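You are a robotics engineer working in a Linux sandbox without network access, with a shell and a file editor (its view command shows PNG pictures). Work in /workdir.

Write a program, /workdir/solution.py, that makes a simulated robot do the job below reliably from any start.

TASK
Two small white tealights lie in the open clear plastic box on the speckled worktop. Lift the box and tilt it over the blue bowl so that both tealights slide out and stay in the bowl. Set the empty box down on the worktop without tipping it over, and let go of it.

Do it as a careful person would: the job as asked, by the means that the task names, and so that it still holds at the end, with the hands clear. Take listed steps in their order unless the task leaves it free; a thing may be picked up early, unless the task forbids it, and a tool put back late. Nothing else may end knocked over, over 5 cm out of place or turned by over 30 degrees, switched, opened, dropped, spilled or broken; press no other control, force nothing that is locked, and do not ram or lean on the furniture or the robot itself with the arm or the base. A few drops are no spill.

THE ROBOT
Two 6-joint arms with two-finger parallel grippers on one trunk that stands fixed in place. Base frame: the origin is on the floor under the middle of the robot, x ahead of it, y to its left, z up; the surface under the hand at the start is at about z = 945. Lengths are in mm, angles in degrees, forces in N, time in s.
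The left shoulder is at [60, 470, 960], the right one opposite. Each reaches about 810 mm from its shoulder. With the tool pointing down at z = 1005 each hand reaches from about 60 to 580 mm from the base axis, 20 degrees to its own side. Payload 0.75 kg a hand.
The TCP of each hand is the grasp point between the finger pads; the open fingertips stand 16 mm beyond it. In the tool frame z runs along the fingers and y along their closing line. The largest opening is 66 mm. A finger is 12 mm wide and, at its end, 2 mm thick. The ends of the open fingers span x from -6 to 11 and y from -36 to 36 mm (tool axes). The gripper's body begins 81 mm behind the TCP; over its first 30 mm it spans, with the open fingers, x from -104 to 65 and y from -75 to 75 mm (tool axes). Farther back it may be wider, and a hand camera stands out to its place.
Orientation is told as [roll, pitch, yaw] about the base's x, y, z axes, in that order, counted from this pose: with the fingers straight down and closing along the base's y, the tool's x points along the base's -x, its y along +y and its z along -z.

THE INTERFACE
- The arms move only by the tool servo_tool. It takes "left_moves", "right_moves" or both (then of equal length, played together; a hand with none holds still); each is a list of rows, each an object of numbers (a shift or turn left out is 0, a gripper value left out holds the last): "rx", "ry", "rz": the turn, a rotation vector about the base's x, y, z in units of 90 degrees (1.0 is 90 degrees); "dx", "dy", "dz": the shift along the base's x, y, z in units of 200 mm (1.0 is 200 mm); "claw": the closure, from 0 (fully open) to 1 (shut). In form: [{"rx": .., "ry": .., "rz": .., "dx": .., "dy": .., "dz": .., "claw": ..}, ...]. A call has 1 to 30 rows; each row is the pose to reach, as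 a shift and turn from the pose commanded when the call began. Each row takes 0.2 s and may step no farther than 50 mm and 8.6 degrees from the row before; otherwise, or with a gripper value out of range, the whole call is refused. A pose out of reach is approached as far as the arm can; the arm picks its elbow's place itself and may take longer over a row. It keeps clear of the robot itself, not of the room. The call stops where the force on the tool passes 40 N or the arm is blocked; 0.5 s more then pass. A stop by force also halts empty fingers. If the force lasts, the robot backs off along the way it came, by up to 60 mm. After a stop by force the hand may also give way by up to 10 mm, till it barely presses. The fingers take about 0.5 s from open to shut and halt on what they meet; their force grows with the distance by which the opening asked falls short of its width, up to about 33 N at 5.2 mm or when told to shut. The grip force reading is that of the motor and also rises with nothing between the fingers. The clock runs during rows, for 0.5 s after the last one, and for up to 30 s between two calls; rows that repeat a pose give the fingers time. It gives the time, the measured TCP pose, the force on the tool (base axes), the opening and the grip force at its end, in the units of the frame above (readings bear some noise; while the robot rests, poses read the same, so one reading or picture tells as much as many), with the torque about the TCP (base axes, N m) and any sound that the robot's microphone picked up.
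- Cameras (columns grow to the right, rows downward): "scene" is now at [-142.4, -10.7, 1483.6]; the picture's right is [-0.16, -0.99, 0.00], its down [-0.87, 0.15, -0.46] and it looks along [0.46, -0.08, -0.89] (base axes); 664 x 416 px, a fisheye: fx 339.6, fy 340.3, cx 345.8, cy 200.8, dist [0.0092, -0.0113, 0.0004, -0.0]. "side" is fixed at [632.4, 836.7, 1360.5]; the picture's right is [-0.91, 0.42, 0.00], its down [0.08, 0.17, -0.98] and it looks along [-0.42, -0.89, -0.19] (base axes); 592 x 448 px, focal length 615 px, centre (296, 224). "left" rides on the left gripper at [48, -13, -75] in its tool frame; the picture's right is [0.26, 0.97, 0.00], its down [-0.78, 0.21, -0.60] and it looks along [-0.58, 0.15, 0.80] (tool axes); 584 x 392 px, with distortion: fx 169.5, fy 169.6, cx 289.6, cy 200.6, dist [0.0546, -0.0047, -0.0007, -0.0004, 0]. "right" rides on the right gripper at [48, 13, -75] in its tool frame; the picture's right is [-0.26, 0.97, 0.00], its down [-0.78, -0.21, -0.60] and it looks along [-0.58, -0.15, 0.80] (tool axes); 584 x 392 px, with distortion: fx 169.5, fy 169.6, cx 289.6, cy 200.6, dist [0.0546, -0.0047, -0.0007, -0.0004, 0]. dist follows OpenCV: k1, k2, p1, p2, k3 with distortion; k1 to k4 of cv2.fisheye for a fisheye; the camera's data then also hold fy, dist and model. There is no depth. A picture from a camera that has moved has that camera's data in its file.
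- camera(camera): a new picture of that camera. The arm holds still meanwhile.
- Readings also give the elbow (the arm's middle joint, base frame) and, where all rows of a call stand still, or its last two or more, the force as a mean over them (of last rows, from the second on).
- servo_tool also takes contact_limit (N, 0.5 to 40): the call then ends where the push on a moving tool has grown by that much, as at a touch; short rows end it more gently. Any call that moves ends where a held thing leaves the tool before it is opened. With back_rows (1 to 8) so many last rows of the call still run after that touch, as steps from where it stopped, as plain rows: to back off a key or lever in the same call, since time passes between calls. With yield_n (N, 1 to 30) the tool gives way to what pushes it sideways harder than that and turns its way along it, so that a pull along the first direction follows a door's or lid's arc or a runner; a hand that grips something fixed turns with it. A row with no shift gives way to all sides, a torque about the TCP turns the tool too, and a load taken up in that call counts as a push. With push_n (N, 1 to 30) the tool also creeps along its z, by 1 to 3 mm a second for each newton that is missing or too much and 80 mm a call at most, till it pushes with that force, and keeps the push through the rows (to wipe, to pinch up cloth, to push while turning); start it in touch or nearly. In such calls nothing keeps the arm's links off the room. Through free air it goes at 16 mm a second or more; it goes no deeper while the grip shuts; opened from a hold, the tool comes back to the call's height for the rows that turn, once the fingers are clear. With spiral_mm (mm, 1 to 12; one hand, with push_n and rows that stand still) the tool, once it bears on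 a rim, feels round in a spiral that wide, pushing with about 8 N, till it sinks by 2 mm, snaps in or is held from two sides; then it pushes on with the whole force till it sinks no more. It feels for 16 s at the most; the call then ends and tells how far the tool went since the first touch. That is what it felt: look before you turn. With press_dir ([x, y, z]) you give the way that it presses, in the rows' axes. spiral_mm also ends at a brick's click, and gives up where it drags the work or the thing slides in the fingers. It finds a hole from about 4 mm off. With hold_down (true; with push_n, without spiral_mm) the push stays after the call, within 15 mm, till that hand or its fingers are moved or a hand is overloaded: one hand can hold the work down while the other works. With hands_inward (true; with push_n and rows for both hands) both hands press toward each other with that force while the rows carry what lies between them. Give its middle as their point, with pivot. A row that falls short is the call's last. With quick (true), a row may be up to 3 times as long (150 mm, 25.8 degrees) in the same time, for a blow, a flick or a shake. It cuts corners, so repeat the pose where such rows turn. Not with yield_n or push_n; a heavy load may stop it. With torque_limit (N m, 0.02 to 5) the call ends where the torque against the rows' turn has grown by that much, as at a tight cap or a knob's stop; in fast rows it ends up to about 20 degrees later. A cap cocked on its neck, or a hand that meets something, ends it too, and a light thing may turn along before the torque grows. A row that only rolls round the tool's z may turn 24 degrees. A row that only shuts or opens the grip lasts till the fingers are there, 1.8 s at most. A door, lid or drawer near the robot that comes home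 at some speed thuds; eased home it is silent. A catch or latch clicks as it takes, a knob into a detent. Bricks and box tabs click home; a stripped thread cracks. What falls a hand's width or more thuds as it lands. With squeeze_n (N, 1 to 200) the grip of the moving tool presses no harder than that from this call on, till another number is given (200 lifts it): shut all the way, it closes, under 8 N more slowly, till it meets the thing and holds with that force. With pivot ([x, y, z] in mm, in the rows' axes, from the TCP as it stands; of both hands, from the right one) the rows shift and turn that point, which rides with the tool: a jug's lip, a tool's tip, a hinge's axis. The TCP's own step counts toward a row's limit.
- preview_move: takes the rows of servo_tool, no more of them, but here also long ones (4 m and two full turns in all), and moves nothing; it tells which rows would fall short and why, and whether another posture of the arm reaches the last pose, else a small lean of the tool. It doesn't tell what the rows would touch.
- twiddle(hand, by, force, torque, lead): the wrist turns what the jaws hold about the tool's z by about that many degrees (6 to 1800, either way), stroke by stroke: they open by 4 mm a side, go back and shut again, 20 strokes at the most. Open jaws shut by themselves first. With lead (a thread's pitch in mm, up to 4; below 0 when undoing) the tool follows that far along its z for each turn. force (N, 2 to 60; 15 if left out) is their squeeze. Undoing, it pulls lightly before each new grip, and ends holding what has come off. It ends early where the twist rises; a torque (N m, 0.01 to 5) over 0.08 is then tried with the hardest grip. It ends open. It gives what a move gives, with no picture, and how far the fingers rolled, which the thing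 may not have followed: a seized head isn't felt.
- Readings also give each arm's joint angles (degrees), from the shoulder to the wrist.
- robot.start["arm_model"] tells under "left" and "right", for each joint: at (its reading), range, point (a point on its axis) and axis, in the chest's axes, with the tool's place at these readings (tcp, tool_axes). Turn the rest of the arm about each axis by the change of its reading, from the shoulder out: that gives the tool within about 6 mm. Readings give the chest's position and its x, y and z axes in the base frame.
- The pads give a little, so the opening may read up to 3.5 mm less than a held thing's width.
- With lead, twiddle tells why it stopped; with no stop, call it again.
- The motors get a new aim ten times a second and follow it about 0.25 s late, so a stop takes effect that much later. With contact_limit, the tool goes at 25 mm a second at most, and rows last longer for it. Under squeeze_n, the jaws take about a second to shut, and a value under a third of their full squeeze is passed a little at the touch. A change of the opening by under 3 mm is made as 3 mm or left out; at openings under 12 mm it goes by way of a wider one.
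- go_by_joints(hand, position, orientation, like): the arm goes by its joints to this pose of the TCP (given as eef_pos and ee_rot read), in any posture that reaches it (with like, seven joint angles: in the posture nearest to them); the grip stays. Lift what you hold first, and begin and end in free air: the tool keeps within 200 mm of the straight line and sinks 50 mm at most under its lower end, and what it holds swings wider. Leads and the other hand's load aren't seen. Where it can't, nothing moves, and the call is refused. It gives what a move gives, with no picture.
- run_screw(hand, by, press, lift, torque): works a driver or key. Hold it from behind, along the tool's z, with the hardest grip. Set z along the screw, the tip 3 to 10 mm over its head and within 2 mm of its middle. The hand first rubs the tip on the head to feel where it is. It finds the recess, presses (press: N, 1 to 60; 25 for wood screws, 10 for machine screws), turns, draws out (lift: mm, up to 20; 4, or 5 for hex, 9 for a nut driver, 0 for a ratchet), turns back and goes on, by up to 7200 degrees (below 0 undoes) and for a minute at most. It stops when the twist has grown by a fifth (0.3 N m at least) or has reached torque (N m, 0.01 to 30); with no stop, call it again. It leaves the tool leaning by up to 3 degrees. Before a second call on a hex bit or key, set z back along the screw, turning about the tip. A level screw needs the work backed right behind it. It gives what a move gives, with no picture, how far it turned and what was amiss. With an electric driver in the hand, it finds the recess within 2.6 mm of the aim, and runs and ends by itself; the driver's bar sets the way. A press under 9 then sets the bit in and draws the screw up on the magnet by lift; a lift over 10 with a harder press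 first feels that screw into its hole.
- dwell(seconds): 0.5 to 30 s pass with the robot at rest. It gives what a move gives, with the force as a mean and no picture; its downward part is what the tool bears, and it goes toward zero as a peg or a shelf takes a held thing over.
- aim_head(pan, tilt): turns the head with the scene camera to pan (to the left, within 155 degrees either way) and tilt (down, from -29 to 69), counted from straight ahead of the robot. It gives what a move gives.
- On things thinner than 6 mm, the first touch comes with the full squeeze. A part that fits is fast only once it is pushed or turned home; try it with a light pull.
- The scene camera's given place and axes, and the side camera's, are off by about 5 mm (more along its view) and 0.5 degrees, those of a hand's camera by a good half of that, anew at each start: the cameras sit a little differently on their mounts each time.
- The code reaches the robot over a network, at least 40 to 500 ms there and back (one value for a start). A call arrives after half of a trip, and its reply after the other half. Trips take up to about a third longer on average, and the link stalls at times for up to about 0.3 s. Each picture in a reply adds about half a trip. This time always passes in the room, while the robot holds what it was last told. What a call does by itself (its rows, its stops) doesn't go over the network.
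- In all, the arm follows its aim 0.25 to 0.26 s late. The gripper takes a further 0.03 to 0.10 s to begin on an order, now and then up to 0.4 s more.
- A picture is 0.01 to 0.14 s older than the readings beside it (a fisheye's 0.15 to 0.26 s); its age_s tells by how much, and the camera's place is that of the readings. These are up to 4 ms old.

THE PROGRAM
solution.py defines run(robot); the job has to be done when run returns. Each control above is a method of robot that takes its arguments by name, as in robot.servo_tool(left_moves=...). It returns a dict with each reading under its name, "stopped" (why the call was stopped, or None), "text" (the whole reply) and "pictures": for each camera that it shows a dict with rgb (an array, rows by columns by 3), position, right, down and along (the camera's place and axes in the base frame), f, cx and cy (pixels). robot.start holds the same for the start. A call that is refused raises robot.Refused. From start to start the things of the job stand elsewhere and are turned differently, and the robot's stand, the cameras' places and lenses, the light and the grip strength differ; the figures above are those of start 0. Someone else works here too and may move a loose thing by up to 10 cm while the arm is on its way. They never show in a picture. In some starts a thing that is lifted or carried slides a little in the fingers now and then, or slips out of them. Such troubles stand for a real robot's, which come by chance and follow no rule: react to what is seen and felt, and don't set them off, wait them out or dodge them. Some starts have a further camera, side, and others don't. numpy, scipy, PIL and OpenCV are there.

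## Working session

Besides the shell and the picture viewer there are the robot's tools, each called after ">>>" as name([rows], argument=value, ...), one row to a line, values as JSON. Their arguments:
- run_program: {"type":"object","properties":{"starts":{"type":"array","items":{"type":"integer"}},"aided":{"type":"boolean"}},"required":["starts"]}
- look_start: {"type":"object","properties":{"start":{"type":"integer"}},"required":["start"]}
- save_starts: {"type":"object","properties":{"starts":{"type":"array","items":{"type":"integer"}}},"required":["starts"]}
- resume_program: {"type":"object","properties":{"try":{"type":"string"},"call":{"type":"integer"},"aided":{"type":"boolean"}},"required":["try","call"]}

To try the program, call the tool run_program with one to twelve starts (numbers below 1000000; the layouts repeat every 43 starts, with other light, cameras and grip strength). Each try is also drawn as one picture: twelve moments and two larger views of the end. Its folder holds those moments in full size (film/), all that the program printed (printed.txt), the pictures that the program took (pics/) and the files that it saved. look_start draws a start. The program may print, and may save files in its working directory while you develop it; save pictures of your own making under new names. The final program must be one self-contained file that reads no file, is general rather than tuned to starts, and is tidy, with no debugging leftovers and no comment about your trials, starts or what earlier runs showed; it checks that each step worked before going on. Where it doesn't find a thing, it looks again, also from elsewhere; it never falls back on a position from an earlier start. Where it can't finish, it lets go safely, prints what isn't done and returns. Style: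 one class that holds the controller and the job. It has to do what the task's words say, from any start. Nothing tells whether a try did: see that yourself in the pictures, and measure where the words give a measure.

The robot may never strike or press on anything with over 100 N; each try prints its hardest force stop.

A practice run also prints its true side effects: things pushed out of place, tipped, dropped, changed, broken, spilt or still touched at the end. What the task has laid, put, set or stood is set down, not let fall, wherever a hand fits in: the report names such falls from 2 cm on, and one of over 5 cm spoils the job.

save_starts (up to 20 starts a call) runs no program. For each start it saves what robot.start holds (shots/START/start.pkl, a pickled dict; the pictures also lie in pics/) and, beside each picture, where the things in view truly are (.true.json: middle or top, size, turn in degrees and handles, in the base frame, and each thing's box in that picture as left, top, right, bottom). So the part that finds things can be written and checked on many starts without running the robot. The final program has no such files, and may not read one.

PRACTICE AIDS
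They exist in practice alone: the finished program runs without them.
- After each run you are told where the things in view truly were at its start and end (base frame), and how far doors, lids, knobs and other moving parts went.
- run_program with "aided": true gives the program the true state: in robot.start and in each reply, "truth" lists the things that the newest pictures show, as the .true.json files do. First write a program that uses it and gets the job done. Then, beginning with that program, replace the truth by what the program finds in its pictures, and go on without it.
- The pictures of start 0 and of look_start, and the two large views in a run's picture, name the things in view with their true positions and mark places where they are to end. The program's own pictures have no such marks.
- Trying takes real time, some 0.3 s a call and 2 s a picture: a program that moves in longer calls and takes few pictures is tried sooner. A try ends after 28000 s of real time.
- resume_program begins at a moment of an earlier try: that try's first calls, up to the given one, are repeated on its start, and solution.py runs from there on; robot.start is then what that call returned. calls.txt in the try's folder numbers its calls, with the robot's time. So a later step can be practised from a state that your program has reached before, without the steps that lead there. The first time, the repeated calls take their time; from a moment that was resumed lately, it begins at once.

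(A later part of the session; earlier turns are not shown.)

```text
truly, at the end (base frame, mm): food box middle [480.0, -16.0, 975.0], turned -97.0 degrees; cereal bowl middle [460.0, -200.0, 979.0], turned -90.0 degrees; tealight middle [477.0, -187.0, 972.0], turned -21.0 degrees; tealight middle [463.0, -212.0, 961.0], turned 173.0 degrees; jug mixer plug middle [420.0, -678.0, 1100.0], turned -180.0 degrees; mixer dial middle [479.0, -480.0, 989.0], turned to 0.0 degrees (shut 0.0, open 90.0); front large ring knob middle [340.0, 490.0, 872.0], turned to 0.0 degrees (shut 0.0, open 150.0); jug mixer cord middle [473.0, -634.0, 972.0]; front small ring knob middle [340.0, 375.0, 872.0], turned to 0.0 degrees (shut 0.0, open 150.0); mixer jug middle [618.0, -420.0, 1129.0], turned -90.0 degrees; back small ring knob middle [340.0, 260.0, 872.0], turned to 0.0 degrees (shut 0.0, open 150.0); mixer lid middle [670.0, -420.0, 1260.0], turned -90.0 degrees; jug mixer middle [644.0, -420.0, 1101.0], turned -90.0 degrees; oven mode dial middle [334.0, 472.0, 755.0], turned to 0.0 degrees (shut 0.0, open 270.0); back large ring knob middle [340.0, 145.0, 872.0], turned to 0.0 degrees (shut 0.0, open 150.0)
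truly, parts that move: mixer dial turns from 0 (shut) to 90 (open) degrees: 0 at the start, 0 to 0 on the way, 0 at the end; front large ring knob turns from 0 (shut) to 150 (open) degrees: 0 at the start, 0 to 0 on the way, 0 at the end; front small ring knob turns from 0 (shut) to 150 (open) degrees: 0 at the start, 0 to 0 on the way, 0 at the end; back small ring knob turns from 0 (shut) to 150 (open) degrees: 0 at the start, 0 to 0 on the way, 0 at the end; oven mode dial turns from 0 (shut) to 270 (open) degrees: 0 at the start, 0 to 0 on the way, 0 at the end; back large ring knob turns from 0 (shut) to 150 (open) degrees: 0 at the start, 0 to 0 on the way, 0 at the end; oven temperature dial turns from 0 (shut) to 260 (open) degrees: 0 at the start, 0 to 0 on the way, 0 at the end; top corner unit drawer slides from 0 (shut) to 475 (open) mm: 0 at the start, 0 to 0 on the way, 0 at the end
Done.

start 2049: the program ran to its end; ended at 126 s after 42 calls; force stops 0; side effects: none; picture: runs/017_start2049/film.png
truly, at the start (base frame, mm): food box middle [485.0, 7.0, 975.0], turned 26.0 degrees; cereal bowl middle [486.0, -177.0, 979.0], turned 105.0 degrees; tealight middle [458.0, -6.0, 957.0], turned -64.0 degrees; tealight middle [512.0, 20.0, 957.0], turned -64.0 degrees; jug mixer plug middle [470.0, -678.0, 1100.0], turned -180.0 degrees; mixer dial middle [529.0, -480.0, 989.0], turned to 0.0 degrees (shut 0.0, open 90.0); front large ring knob middle [390.0, 490.0, 872.0], turned to 0.0 degrees (shut 0.0, open 150.0); front small ring knob middle [390.0, 375.0, 872.0], turned to 0.0 degrees (shut 0.0, open 150.0); jug mixer cord middle [523.0, -634.0, 972.0]; back small ring knob middle [390.0, 260.0, 872.0], turned to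 0.0 degrees (shut 0.0, open 150.0); mixer jug middle [668.0, -420.0, 1129.0], turned -90.0 degrees; oven mode dial middle [384.0, 472.0, 755.0], turned to 0.0 degrees (shut 0.0, open 270.0); mixer lid middle [720.0, -420.0, 1260.0], turned -90.0 degrees; back large ring knob middle [390.0, 145.0, 872.0], turned to 0.0 degrees (shut 0.0, open 150.0)
truly, at the end (base frame, mm): food box middle [485.0, -5.0, 975.0], turned 26.0 degrees; cereal bowl middle [486.0, -177.0, 979.0], turned 105.0 degrees; tealight middle [510.0, -189.0, 968.0], turned 65.0 degrees; tealight middle [489.0, -158.0, 970.0], turned 104.0 degrees; jug mixer plug middle [470.0, -678.0, 1100.0], turned -180.0 degrees; mixer dial middle [529.0, -480.0, 989.0], turned to 0.0 degrees (shut 0.0, open 90.0); front large ring knob middle [390.0, 490.0, 872.0], turned to 0.0 degrees (shut 0.0, open 150.0); front small ring knob middle [390.0, 375.0, 872.0], turned to 0.0 degrees (shut 0.0, open 150.0); jug mixer cord middle [523.0, -634.0, 972.0]; back small ring knob middle [390.0, 260.0, 872.0], turned to 0.0 degrees (shut 0.0, open 150.0); mixer jug middle [668.0, -420.0, 1129.0], turned -90.0 degrees; oven mode dial middle [384.0, 472.0, 755.0], turned to 0.0 degrees (shut 0.0, open 270.0); mixer lid middle [720.0, -420.0, 1260.0], turned -90.0 degrees; back large ring knob middle [390.0, 145.0, 872.0], turned to 0.0 degrees (shut 0.0, open 150.0)
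truly, parts that move: mixer dial turns from 0 (shut) to 90 (open) degrees: 0 at the start, 0 to 0 on the way, 0 at the end; front large ring knob turns from 0 (shut) to 150 (open) degrees: 0 at the start, 0 to 0 on the way, 0 at the end; front small ring knob turns from 0 (shut) to 150 (open) degrees: 0 at the start, 0 to 0 on the way, 0 at the end; back small ring knob turns from 0 (shut) to 150 (open) degrees: 0 at the start, 0 to 0 on the way, 0 at the end; oven mode dial turns from 0 (shut) to 270 (open) degrees: 0 at the start, 0 to 0 on the way, 0 at the end; back large ring knob turns from 0 (shut) to 150 (open) degrees: 0 at the start, 0 to 0 on the way, 0 at the end; oven temperature dial turns from 0 (shut) to 260 (open) degrees: 0 at the start, 0 to 0 on the way, 0 at the end; top corner unit drawer slides from 0 (shut) to 475 (open) mm: 0 at the start, 0 to 0 on the way, 0 at the end
Done.
```

```bash
cd /workdir && ls && md5sum solution.py job.py job_v6.py && wc -l solution.py && ls runs | tail -15 && ls runs/017_start2033
```

```text
__pycache__
an.py
an2.py
cal.pkl
crops.py
dev.py
ds.pkl
ds.py
ds_old.pkl
ev.py
expl.py
fault.py
fits.pkl
fitw.py
hand.pkl
job.py
job_v1.py
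job_v2.py
job_v3.py
job_v4.py
job_v5.py
job_v6.py
kin.py
lib.py
mc.py
mined0_0.pkl
mined0_1.pkl
mined1_0.pkl
mined1_1.pkl
mined2_0.pkl
mined2_1.pkl
mont.py
o0.txt
o1.txt
pics
plan.py
plan2.py
r0.npy
r0.pkl
r1.npy
r1.pkl
runs
sh.py
shots
sm.py
solution.py
start0
stub.py
summ.py
t1.py
t10.py
t11.py
t12.py
t13.py
t14.py
t15.py
t16.py
t17.py
t18.py
t19.py
t2.py
t20.py
t21.py
t22.py
t23.py
t24.py
t25.py
t26.py
t27.py
t28.py
t29.py
t3.py
t30.py
t31.py
t32.py
t33.py
t34.py
t35.py
t36.py
t37.py
t38.py
t39.py
t4.py
t40.py
t41.py
t42.py
t43.py
t5.py
t50.py
t51.py
t52.py
t53.py
t54.py
t55.py
t56.py
t57.py
t58.py
t59.py
t6.py
t7.py
t8.py
t9.py
tr.py
v
v55.png
v58.png
vis.py
vis2.py
w1.npy
w2.npy
w3.npy
464b3be6a4901d91fa1d94c21de61e50  solution.py
464b3be6a4901d91fa1d94c21de61e50  job.py
464b3be6a4901d91fa1d94c21de61e50  job_v6.py
1048 solution.py
016_start1056
016_start1061
016_start1066
017_start2021
017_start2022
017_start2025
017_start2027
017_start2030
017_start2032
017_start2033
017_start2036
017_start2038
017_start2039
017_start2047
017_start2049
calls.txt
film
film.png
pics
printed.txt
solution.py
```

```bash
cd /workdir && sed -n 1,520p solution.py
```

```text
"""Pour two tealights out of a clear box into a blue bowl, then set the box down.

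The hand nearer to the bowl pinches one wall of the box and pours over an opposite corner.
Where the box stands awkwardly for that, either hand first turns it on the worktop.
Poses are 4 x 4 matrices in the base frame; lengths are in mm, angles in degrees.
A box pose has its origin in the middle of the bottom and x along the long side.
"""
import itertools
from collections import Counter
from functools import lru_cache
from operator import itemgetter
from types import SimpleNamespace

import cv2
import numpy as np
from scipy.spatial import ConvexHull
from scipy.spatial.transform import Rotation

# ---------------------------------------------------------------- geometry

X, Y, Z = np.eye(3)


def turn(axis, angle):
    """Rotation matrices about one axis."""
    angle = np.radians(angle)
    vectors = np.multiply.outer(angle, axis).reshape(-1, 3)
    return Rotation.from_rotvec(vectors).as_matrix().reshape(np.shape(angle) + (3, 3))


def pose(rotation, position):
    shape = np.broadcast_shapes(np.shape(rotation)[:-2], np.shape(position)[:-1])
    result = np.zeros(shape + (4, 4))
    result[..., :3, :3], result[..., :3, 3], result[..., 3, 3] = rotation, position, 1
    return result


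def shift(vector):
    return pose(np.eye(3), vector)


def apply(poses, points):
    return points @ np.swapaxes(poses[..., :3, :3], -1, -2) + poses[..., None, :3, 3]


def nudge(start, changes, pivot):
    """The pose shifted by changes[:3] and turned about the pivot by changes[3:]."""
    rotation = Rotation.from_rotvec(np.radians(changes[..., 3:])).as_matrix()
    return pose(rotation, pivot - rotation @ pivot + changes[..., :3]) @ start


def difference(start, end):
    """Shift and rotation vector that lead from one pose to another."""
    rotation = Rotation.from_matrix(end[:3, :3] @ start[:3, :3].T)
    return end[:3, 3] - start[:3, 3], np.degrees(rotation.as_rotvec())


def line(start, end, step=25, angle=6):
    """Poses on the straight way, without the first."""
    move, spin = difference(start, end)
    count = int(max(np.linalg.norm(move) / step, np.linalg.norm(spin) / angle)) + 1
    part = np.arange(1, count + 1)[:, None] / count
    rotation = Rotation.from_rotvec(np.radians(part * spin)).as_matrix()
    return pose(rotation @ start[:3, :3], start[:3, 3] + part * move)


def wrap(angle):
    return (angle + 180) % 360 - 180


def heading(vector):
    return np.degrees(np.arctan2(vector[..., 1], vector[..., 0]))


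def unit(vector):
    return vector / (np.linalg.norm(vector, axis=-1, keepdims=True) + 1e-9)


def lattice(*axes):
    return np.array(list(itertools.product(*axes)), float)


@lru_cache(maxsize=None)
def loop(length, width, radius, height, count=48):
    """Evenly spaced points of a rounded rectangle (half sizes), with outward normals."""
    angles = np.linspace(0, 2 * np.pi, 401) + 1e-3
    normals = np.c_[np.cos(angles), np.sin(angles)]
    points = np.sign(normals) * [length - radius, width - radius] + radius * normals
    run = np.r_[0, np.cumsum(np.linalg.norm(np.diff(points, axis=0), axis=1))]
    at = (np.arange(count) + 0.5) * run[-1] / count
    x, y, angle = (np.interp(at, run, v) for v in (*points.T, angles))
    return np.c_[x, y, 0 * x + height], np.c_[np.cos(angle), np.sin(angle), 0 * x]


def circle(radius, height, count=32):
    return loop(radius, radius, radius, height, count)


# ---------------------------------------------------------------- the things

WORKTOP = 945.0
BOX_RIM = (81, 45, 25, 59.5)
BOX_FLANGE = (81, 45, 25, 56.5)
BOX_MOUTH = (75.5, 39.5, 19.5, 60)
BOX_FOOT = (70.5, 34.5, 17.5, 2.4)
BOX_POINTS = np.vstack([loop(*BOX_RIM, 20)[0], loop(*BOX_FOOT, 16)[0]])
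BOWL_RADIUS, BOWL_HEIGHT = 75.0, 68.0
TEALIGHT_RADIUS, TEALIGHT_TOP = 18.5, 21.5
# A tealight's outline, from lying flat to standing on edge.
TEALIGHT_OUTLINES = ((18.5, 18.5, 18.4), (20.5, 18.5, 16), (18.5, 17, 11), (18.5, 13, 7), (18.5, 9, 3))


def standing(places):
    """Upright poses on the worktop from rows of x, y and heading."""
    places = np.asarray(places, float)
    return pose(turn(Z, places[..., 2]), places * [1, 1, 0] + WORKTOP * Z)


def place_of(box):
    return np.array([*box[:2, 3], heading(box[:, 0])])


def alike(boxes, box, gap, angle):
    """Whether standing boxes are that near to one, which looks the same turned half round."""
    turned = wrap(2 * (heading(boxes[..., 0]) - heading(box[:, 0]))) / 2
    return (np.linalg.norm(boxes[..., :2, 3] - box[:2, 3], axis=-1) < gap) & (np.abs(turned) < angle)


# ---------------------------------------------------------------- the arms

SHOULDER = {"left": np.array([60.0, 470, 960]), "right": np.array([60.0, -470, 960])}
UPPER_ARM, FOREARM, WRIST_TO_TCP = 305.9, 300.0, 200.0
ELBOW_OFFSET = np.degrees(np.arctan2(60, 300))
TOOL_DOWN = np.diag([-1.0, 1, -1])
HAND_CAMERA = {"left": np.array([48.0, -13, -75]), "right": np.array([48.0, 13, -75])}
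# Friction: how far each joint's aim has to swing before the joint reverses.
JOINT_PLAY = np.array([0.3, 2.0, 0.9, 0.4, 0.45, 0.4])

HAND_PARTS = [
    lattice((-18, 22), (-75, -38, 0, 38, 75), (-97, -78)),
    lattice((42, 64), (-23, 23), (-92, -72)),
    lattice((-112, -75, -40), (-23, 23), (-136, -96)),
    lattice((-36, 36), (-36, 36), (-97, -140, -185, -235)),
]


def nearer_hand(place):
    return min(SHOULDER, key=lambda hand: np.linalg.norm(place - SHOULDER[hand][:2]))


def finger_parts(opening):
    sections = (((-4, 9), 2, 16), ((-14, 15), 13, -10), ((-26, 31), 25, -42), ((-20, 22), 28, -62))
    finger = np.vstack([lattice(x, (opening / 2, opening / 2 + y), (z,)) for x, y, z in sections])
    return [finger, finger * [1, -1, 1]]


def joints_for(tool, hand):
    """Joint angles for tool poses, and how many mm of reach are to spare."""
    axes = tool[..., :3, :3]
    wrist = tool[..., :3, 3] - WRIST_TO_TCP * axes[..., 2] - SHOULDER[hand]
    span = np.linalg.norm(wrist, axis=-1)
    cosine = (span**2 - UPPER_ARM**2 - FOREARM**2) / (2 * UPPER_ARM * FOREARM)
    bend = np.arccos(np.clip(cosine, -1, 1))
    lean = np.arccos(wrist[..., 2] / span)
    lean -= np.arctan2(FOREARM * np.sin(bend), UPPER_ARM + FOREARM * np.cos(bend))
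    waist, lean, bend = heading(wrist), np.degrees(lean), np.degrees(bend)
    forearm = turn(Z, waist) @ turn(Y, lean + bend - 90)
    m = np.swapaxes(forearm, -1, -2) @ (axes[..., ::-1] * [1, 1, -1])
    roll = np.degrees(np.arctan2(m[..., 1, 0], -m[..., 2, 0]))
    pitch = np.degrees(np.arccos(np.clip(m[..., 0, 0], -1, 1)))
    twist = np.degrees(np.arctan2(m[..., 0, 1], m[..., 0, 2]))
    joints = [waist, lean - ELBOW_OFFSET, bend + ELBOW_OFFSET, roll, pitch, twist]
    return np.stack(joints, -1), UPPER_ARM + FOREARM - span


def tool_for(joints, hand):
    waist, shoulder, elbow, roll, pitch, twist = np.moveaxis(joints, -1, 0)
    upper = turn(Z, waist) @ turn(Y, shoulder + ELBOW_OFFSET - 90)
    forearm = upper @ turn(Y, elbow - ELBOW_OFFSET)
    end = forearm @ turn(X, roll) @ turn(Y, pitch) @ turn(X, twist)
    tip = UPPER_ARM * upper[..., 0] + FOREARM * forearm[..., 0] + WRIST_TO_TCP * end[..., 0]
    return pose(end[..., ::-1] * [-1, 1, 1], SHOULDER[hand] + tip)


# ---------------------------------------------------------------- planning

SHUT_OPENING, HELD_OPENING, APPROACH_OPENING, FULL_OPENING = 1.0, 4.0, 40.0, 66.0
CARRY_HEIGHT = BOWL_HEIGHT + 30
NEAR_LOOK = 60.0
TILTS = np.array([0.0, 15, 30, 45, 60, 75, 90, 105, 118, 130])
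HEADINGS = np.arange(-180, 180, 10.0)
DOWNHILLS = (25, 52, 128, 155, -25, -52, -128, -155)
SPILL_TILT = 85.0
NEAR_STRIP = 400.0
TURN_HEIGHT = 30.0
TURN_COST = 12.0
FORBIDDEN = 1000.0


@lru_cache(maxsize=None)
def wall_grips():
    """Pinches on the four walls, each with the far corners that it can pour over."""
    # Slope of the tool along the wall, offset from the wall's middle, depth, cost of a tight fit.
    on_short = ((0, 0, 13, 1), (10, 4, 13, 1), (20, 7, 13, 1.5), (28, 9, 11, 4))
    on_long = ((0, 0, 14, 0), (15, 0, 14, 0), (30, 0, 14, 0), (38, -2, 14, 0.5), (45, -2, 13, 3))
    grips = []
    for wall, way in itertools.product(range(4), (1, -1)):
        out = turn(Z, 90 * wall) @ X
        along = way * np.cross(Z, out)
        up = turn(np.cross(Z, out), 8) @ Z
        away = [d for d in DOWNHILLS if turn(Z, d) @ X @ out < 0]
        for slope, offset, depth, cost in on_long if wall % 2 else on_short:
            sin, cos = np.sin(np.radians(slope)), np.cos(np.radians(slope))
            z, x = sin * along - cos * up, -sin * up - cos * along
            place = out * BOX_MOUTH[wall % 2] + along * offset + (BOX_RIM[3] - depth) * Z
            hold = pose(np.stack([x, np.cross(z, x), z], 1), place)
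            body = apply(hold, np.vstack(HAND_PARTS + finger_parts(HELD_OPENING)))
            clear = [d for d in away if distance(body, outflow(d)) > 28]
            grips.append(SimpleNamespace(hold=hold, cost=cost, downhills=clear))
    return grips


def distance(points, others):
    return np.linalg.norm(points[:, None] - others, axis=-1).min()


def outflow(downhill):
    """Where the middles of the tealights pass on their way out over a corner."""
    return lattice((15, 35, 55), (22, 40), (30, 55, 80)) * np.sign(turn(Z, downhill) @ X + Z)


def pour_poses(scene, hold, downhill, tilt, towards):
    """Box poses with the box's direction downhill tilted down and in the heading towards."""
    rotation = turn(Z, towards) @ turn(Y, tilt) @ turn(Z, -downhill)
    slope = turn(Z, downhill) @ X
    pair = np.array([42, 26, BOX_RIM[3]]) * np.sign(slope + Z)
    spout = pair + slope * ((BOX_POINTS - pair) @ slope).max()
    middle = BOX_RIM[3] / 2 * Z
    share = np.interp(tilt, (30, 90), (0, 1))[..., None]
    anchor = (rotation @ (middle + share * (spout - middle))[..., None])[..., 0]
    # The tealights fly on a little, so the spout stays short of the bowl's middle.
    position = np.array([*scene.bowl, 0]) - 20 * share * (turn(Z, towards) @ X) - anchor
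    clearance = np.interp(tilt, (0, 60, 90, 105, 120), (30, 28, 15, 7, 3))
    lowest = (rotation[..., 2, :] @ BOX_POINTS.T).min(-1)
    position[..., 2] = WORKTOP + BOWL_HEIGHT + clearance - lowest
    box = pose(rotation, position)
    return np.where((tilt < SPILL_TILT)[..., None, None], within_reach(box, hold, scene.pourer), box)


def lack(value, wanted, scale):
    return (np.maximum(wanted - value, 0) / scale) ** 2


def bowl_gap(points, bowl):
    beside = np.linalg.norm(points[..., :2] - bowl, axis=-1) - BOWL_RADIUS
    above = points[..., 2] - WORKTOP - BOWL_HEIGHT
    return np.hypot(np.maximum(beside, 0), np.maximum(above, 0)).min(-1)


def layout(box, bowl, origin=None):
    """The box, the bowl, where the box first stood, and the free ground from them to the robot."""
    origin = box if origin is None else origin
    rim = circle(BOWL_RADIUS + 5, 0, 12)[0][:, :2] + bowl
    near = [SHOULDER["left"][:2], SHOULDER["right"][:2], (NEAR_STRIP, SHOULDER["left"][1])]
    hull = ConvexHull(np.vstack([rim, *apply(np.array([box, origin]), BOX_POINTS)[..., :2], near]))
    return SimpleNamespace(box=box, bowl=bowl, origin=origin, free=hull.equations, pourer=nearer_hand(bowl))


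def rearranged(scene, box=None, bowl=None):
    return layout(scene.box if box is None else box, scene.bowl if bowl is None else bowl, scene.origin)


def trespass(points, scene):
    """Cost of reaching out beyond the free ground, where other things may stand."""
    beyond = (points[..., :2] @ scene.free[:, :2].T + scene.free[:, 2]).max(-1)
    return lack(-np.minimum(beyond, points[..., 0] - NEAR_STRIP).max(-1), 0, 16)


def strain(tool, hand, scene, opening=HELD_OPENING):
    """Cost of tool poses for nearness to things and to the arm's limits; their joints."""
    joints, spare = joints_for(tool, hand)
    body = apply(tool, np.vstack(HAND_PARTS))
    whole = np.concatenate([body, apply(tool, np.vstack(finger_parts(opening)))], -2)
    gap, height = bowl_gap(whole, scene.bowl), body[..., 2].min(-1) - WORKTOP
    pitch, rolls = joints[..., 4], np.abs(joints[..., [3, 5]]).max(-1)
    cost = lack(gap, 30, 8) + lack(gap, 18, 2) + lack(height, 45, 10) + 2 * trespass(whole, scene)
    cost += lack(spare, 30, 8) + lack(pitch, 22, 5) + lack(-pitch, -108, 4) + lack(-rolls, -150, 7)
    barred = (gap < 9) | (height < 22) | (spare < 10) | (pitch > 119) | (rolls > 172)
    return cost + FORBIDDEN * barred, joints


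def travel(joints, others):
    change = np.abs(joints - others)
    return (change**2).sum(-1) / 60**2 + FORBIDDEN * (change.max(-1) > 60)


def within_reach(box, hold, hand, spare=32):
    """Box poses drawn towards the shoulder as far as the arm's reach demands."""
    tool = box @ hold
    wrist = tool[..., :3, 3] - WRIST_TO_TCP * tool[..., :3, 2] - SHOULDER[hand]
    level = wrist * [1, 1, 0]
    reach = np.sqrt(np.maximum((UPPER_ARM + FOREARM - spare) ** 2 - wrist[..., 2] ** 2, 0))
    excess = np.maximum(np.linalg.norm(level, axis=-1) - reach, 0)
    return shift(-excess[..., None] * unit(level)) @ box


def lifted(box, hold, hand, height, spare=32):
    return within_reach(shift(height * Z) @ box, hold, hand, spare)


def rise(box, hold, hand, height):
    """The way up, as straight as the arm's reach allows."""
    parts = ((0.25, 16), (0.5, 18), (0.72, 20), (1, 32))
    return np.array([lifted(box, hold, hand, part * height, spare) for part, spare in parts])


def near_look(tool, hand):
    """The tool pose just before a grip, with the fingertips still above the rim."""
    return within_reach(tool @ shift(-NEAR_LOOK * Z), np.eye(4), hand)


def carry(start, end, count=7):
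    """Level box poses from start to each end."""
    part = np.linspace(0, 1, count).reshape((-1,) + (1,) * (end.ndim - 2))
    swing = wrap(heading(end[..., 0]) - heading(start[:, 0]))
    position = start[:3, 3] + part[..., None] * (end[..., :3, 3] - start[:3, 3])
    return pose(turn(Z, heading(start[:, 0]) + part * swing), position)


def grip_cost(scene, box, hold, hand, height):
    """Cost of taking the box from that pose and lifting it, or of the reverse."""
    tool = box @ hold
    cost = strain(np.array([tool, near_look(tool, hand)]), hand, scene, APPROACH_OPENING)[0]
    way = rise(box, hold, hand, height)
    brush = lack(bowl_gap(apply(way, BOX_POINTS), scene.bowl).min(0), 18, 2)
    return 2 * cost[0] + 0.5 * cost[1] + 0.25 * strain(way @ hold, hand, scene)[0].sum(0) + brush


def ranked_grips(scene, hand, height):
    grips = wall_grips()
    costs = grip_cost(scene, scene.box, np.array([grip.hold for grip in grips]), hand, height)
    return sorted(((cost + grip.cost, hand, grip) for cost, grip in zip(costs, grips)), key=itemgetter(0))


def plan_tilt(scene, hold, downhill):
    """The cheapest heading at each tilt, found by dynamic programming."""
    boxes = pour_poses(scene, hold, downhill, TILTS[:, None], HEADINGS[None])
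    cost, joints = strain(boxes @ hold, scene.pourer, scene)
    cost += trespass(apply(boxes, BOX_POINTS), scene)
    cost += lack(-np.linalg.norm(boxes[..., :2, 3] - scene.bowl, axis=-1), -70, 40)
    way = carry(lifted(scene.box, hold, scene.pourer, CARRY_HEIGHT), boxes[0])
    way_cost, way_joints = strain(way @ hold, scene.pourer, scene)
    way_cost += trespass(apply(way, BOX_POINTS), scene)
    total = 0.5 * way_cost.sum(0) + travel(way_joints[1:], way_joints[:-1]).sum(0)
    swing = np.abs(wrap(HEADINGS[:, None] - HEADINGS))
    parents = []
    for i in range(1, len(TILTS)):
        steps = total + travel(joints[i][:, None], joints[i - 1]) + FORBIDDEN * (swing > 30)
        steps += 0.3 * (swing / (30 if TILTS[i] <= 90 else 15)) ** 2
        parents.append(steps.argmin(1))
        total = steps.min(1) + 0.5 * cost[i]
    chosen = [total.argmin()]
    for parent in reversed(parents):
        chosen.insert(0, parent[chosen[0]])
    return total.min(), np.degrees(np.unwrap(np.radians(HEADINGS[chosen])))


def plan_pour(scene, limit=FORBIDDEN):
    """The pouring hand's best grip and corner for the pour, if any is cheaper than limit."""
    best = None
    for cost, hand, grip in ranked_grips(scene, scene.pourer, CARRY_HEIGHT):
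        for downhill in grip.downhills if cost < limit else ():
            total = cost + plan_tilt(scene, grip.hold, downhill)[0]
            if total < limit:
                limit = total
                best = SimpleNamespace(cost=total, hand=hand, hold=grip.hold, downhill=downhill)
    return best


def shift_cost(scene, stand, hold, hand):
    """Cost of moving the box, just off the worktop, to a new stand."""
    way = carry(*(lifted(box, hold, hand, TURN_HEIGHT) for box in (scene.box, stand)))
    points = apply(way, BOX_POINTS)
    cost, joints = strain(way @ hold, hand, scene)
    cost += lack(bowl_gap(points, scene.bowl), 25, 5) + trespass(points, scene)
    cost = 0.3 * cost.sum() + travel(joints[1:], joints[:-1]).sum()
    cost += np.linalg.norm(difference(scene.box, stand)[0]) / 12
    return cost + grip_cost(scene, stand, hold, hand, TURN_HEIGHT)


def plan_turn(scene, limit):
    """A hand, grip and new stand for the box that make the whole job cheaper than limit.

    The stands lie near the box or its origin, where the worktop is known to be free.
    """
    takes = [take for hand in SHOULDER for take in ranked_grips(scene, hand, TURN_HEIGHT)[:4]]
    (x, y, towards), (first_x, first_y, _) = place_of(scene.box), place_of(scene.origin)
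    xs, ys = {x, first_x, first_x - 20, first_x - 40}, {y, first_y + 15, first_y, first_y - 20}
    options = []
    for stand in standing(lattice(sorted(xs), sorted(ys), towards + np.arange(-60, 61, 10))):
        bound = ranked_grips(rearranged(scene, stand), scene.pourer, CARRY_HEIGHT)[0][0]
        costs = [(TURN_COST + cost + shift_cost(scene, stand, grip.hold, hand), hand, grip.hold)
                 for cost, hand, grip in takes if TURN_COST + cost + bound < limit]
        if costs:
            cost, hand, hold = min(costs, key=itemgetter(0))
            options.append((cost + bound, SimpleNamespace(cost=cost, hand=hand, hold=hold, stand=stand)))
    best = None
    for bound, option in sorted(options, key=itemgetter(0))[:25]:
        pour = bound < limit and plan_pour(rearranged(scene, option.stand), limit - option.cost)
        if pour:
            best, limit = option, option.cost + pour.cost
    return best


def plan_stand(scene, hold, hand):
    """Where to set the box down: a little inward of its origin, and clear of the bowl."""
    here = place_of(scene.box)
    wanted = np.array([scene.origin[0, 3], scene.origin[1, 3] - 15, here[2]])
    changes = lattice(range(-20, 61, 20), range(-30, 61, 10), (0, -15, 15, -30, 30))
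    places = np.vstack([wanted + changes, here])
    stands = standing(places)
    cost = grip_cost(scene, stands, hold, hand, CARRY_HEIGHT) + trespass(apply(stands, BOX_POINTS), scene)
    return stands[(cost + np.abs(places - wanted).sum(1) / 5).argmin()]


def towards_reach(tool, hand, pivot, wanted):
    """The tool pose, leant towards the shoulder about the pivot until enough reach is to spare."""
    axis = unit(np.cross(pivot - SHOULDER[hand], Z))
    options = nudge(tool, np.outer(np.arange(0, 46, 1.5), np.r_[0, 0, 0, axis]), pivot)
    return options[np.minimum(joints_for(options, hand)[1], wanted).argmax()]


def look_at(target, axes, hand, distance=230):
    """A tool pose with about these axes whose camera sees the target beyond the fingers."""
    position = target - axes @ (distance * unit(np.array([-0.25, 0, 1])) + HAND_CAMERA[hand])
    return towards_reach(pose(axes, position), hand, target, 30)


# ---------------------------------------------------------------- seeing

BLURS = (2.4, 1.4, 0.85)
# What each kind of step counts on the curves of the box: on their far part, on their near part.
CURVE_WEIGHTS = {
    BOX_RIM: ((0.6, 0.35, 0, 0.3), (0.35, -0.15, 0, 0.2)),
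    BOX_FLANGE: ((0.4, 0.15, -0.2, 0.2), (0.75, 0.05, 0.1, 0.1)),
    BOX_MOUTH: ((-0.4, 0.05, -0.1, 0.35), (-0.6, -0.5, 0.25, 0.45)),
    BOX_FOOT: ((0.25, -0.25, -0.2, 0.1), (0.2, 0.25, -0.35, 0.25)),
}
FLANK_WEIGHTS = (0.5, 0.6, -0.3, 0.45)


def make_view(picture, covers=()):
    """A picture with its camera and edge maps; covers are convex bodies that hide things."""
    left, _, right = np.linalg.svd([picture[key] for key in ("right", "down", "along")])
    view = SimpleNamespace(
        position=np.asarray(picture["position"], float),
        axes=left @ right,
        focal=np.array([picture["f"], picture.get("fy", picture["f"])]),
        centre=np.array([picture["cx"], picture["cy"]]),
        dist=picture.get("dist", np.zeros(5)),
        fisheye=picture.get("model") == "fisheye",
        rgb=picture["rgb"].astype(np.float32),
        edges={},
    )
    view.open = np.ones(view.rgb.shape[:2], np.float32)
    view.open[:4] = 0
    for body in covers:
        corners = np.clip(project(view, body), -2000, 2000).astype(np.int32)
        cv2.fillConvexPoly(view.open, cv2.convexHull(corners), 0)
    green = np.log(view.rgb[..., 1] + 8)
    speckle = np.abs(smooth(green, 0.7) - smooth(green, 2))
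    speckle = cv2.medianBlur(np.minimum(1000 * speckle, 255).astype(np.uint8), 7).astype(np.float32)
    for blur in BLURS:
        logs = np.log(smooth(view.rgb, blur) + 8)
        view.cool = logs[..., 2] - logs[..., 0]
        grain = np.log(smooth(speckle, blur + 1) + 6) * (blur + 1) / blur
        maps = []
        for channel, floor in ((view.cool, 0.012), (logs[..., 2], 0.03), (grain, 0.2)):
            slope = np.dstack([cv2.Sobel(channel, -1, 1, 0), cv2.Sobel(channel, -1, 0, 1)]) * blur / 8
            maps.append(slope / np.sqrt((slope**2).sum(-1, keepdims=True) + floor**2))
        view.edges[blur] = np.dstack(maps) * view.open[..., None]
    return view


def smooth(image, blur):
    return cv2.GaussianBlur(image, (0, 0), blur)


def project(view, points):
    local = (points - view.position) @ view.axes.T
    k = view.dist
    if view.fisheye:
        radius = np.hypot(local[..., :1], local[..., 1:2]) + 1e-9
        angle = np.arctan2(radius, local[..., 2:])
        flat = local[..., :2] / radius * angle * np.polyval([*k[::-1], 1], angle**2)
    else:
        flat = local[..., :2] / np.maximum(local[..., 2:], 1e-3)
        square = np.minimum((flat**2).sum(-1, keepdims=True), 7)
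        flat = flat * np.polyval([k[4], k[1], k[0], 1], square)
    return flat * view.focal + view.centre


def sample(image, pixels):
    rows = pixels.reshape(-1, pixels.shape[-2], 2).astype(np.float32)
    return cv2.remap(image, rows, None, cv2.INTER_LINEAR).reshape(pixels.shape[:-1] + image.shape[2:])


def steps(view, blur, poses, curve):
    """Along a curve: how clearly its inside is bluer, brighter, grainier, or differs at all."""
    points = apply(poses, curve[0])
    normals = curve[1] @ np.swapaxes(poses[..., :3, :3], -1, -2)
    pixels = project(view, points)
    side = (np.cross(np.gradient(points, axis=-2), normals) * (view.position - points)).sum(-1)
    inward = unit(np.gradient(pixels, axis=-2))[..., ::-1] * [-1, 1] * np.sign(side)[..., None]
    slopes = np.moveaxis(sample(view.edges[blur], pixels), -1, 0)
    size = np.hypot(slopes[::2], slopes[1::2]) + 1e-6
    across = slopes[::2] * inward[..., 0] + slopes[1::2] * inward[..., 1]
    step = across * (across / size) ** 2
    return np.array([*step, np.abs(step[1]) - 0.42 * size[1]])
```

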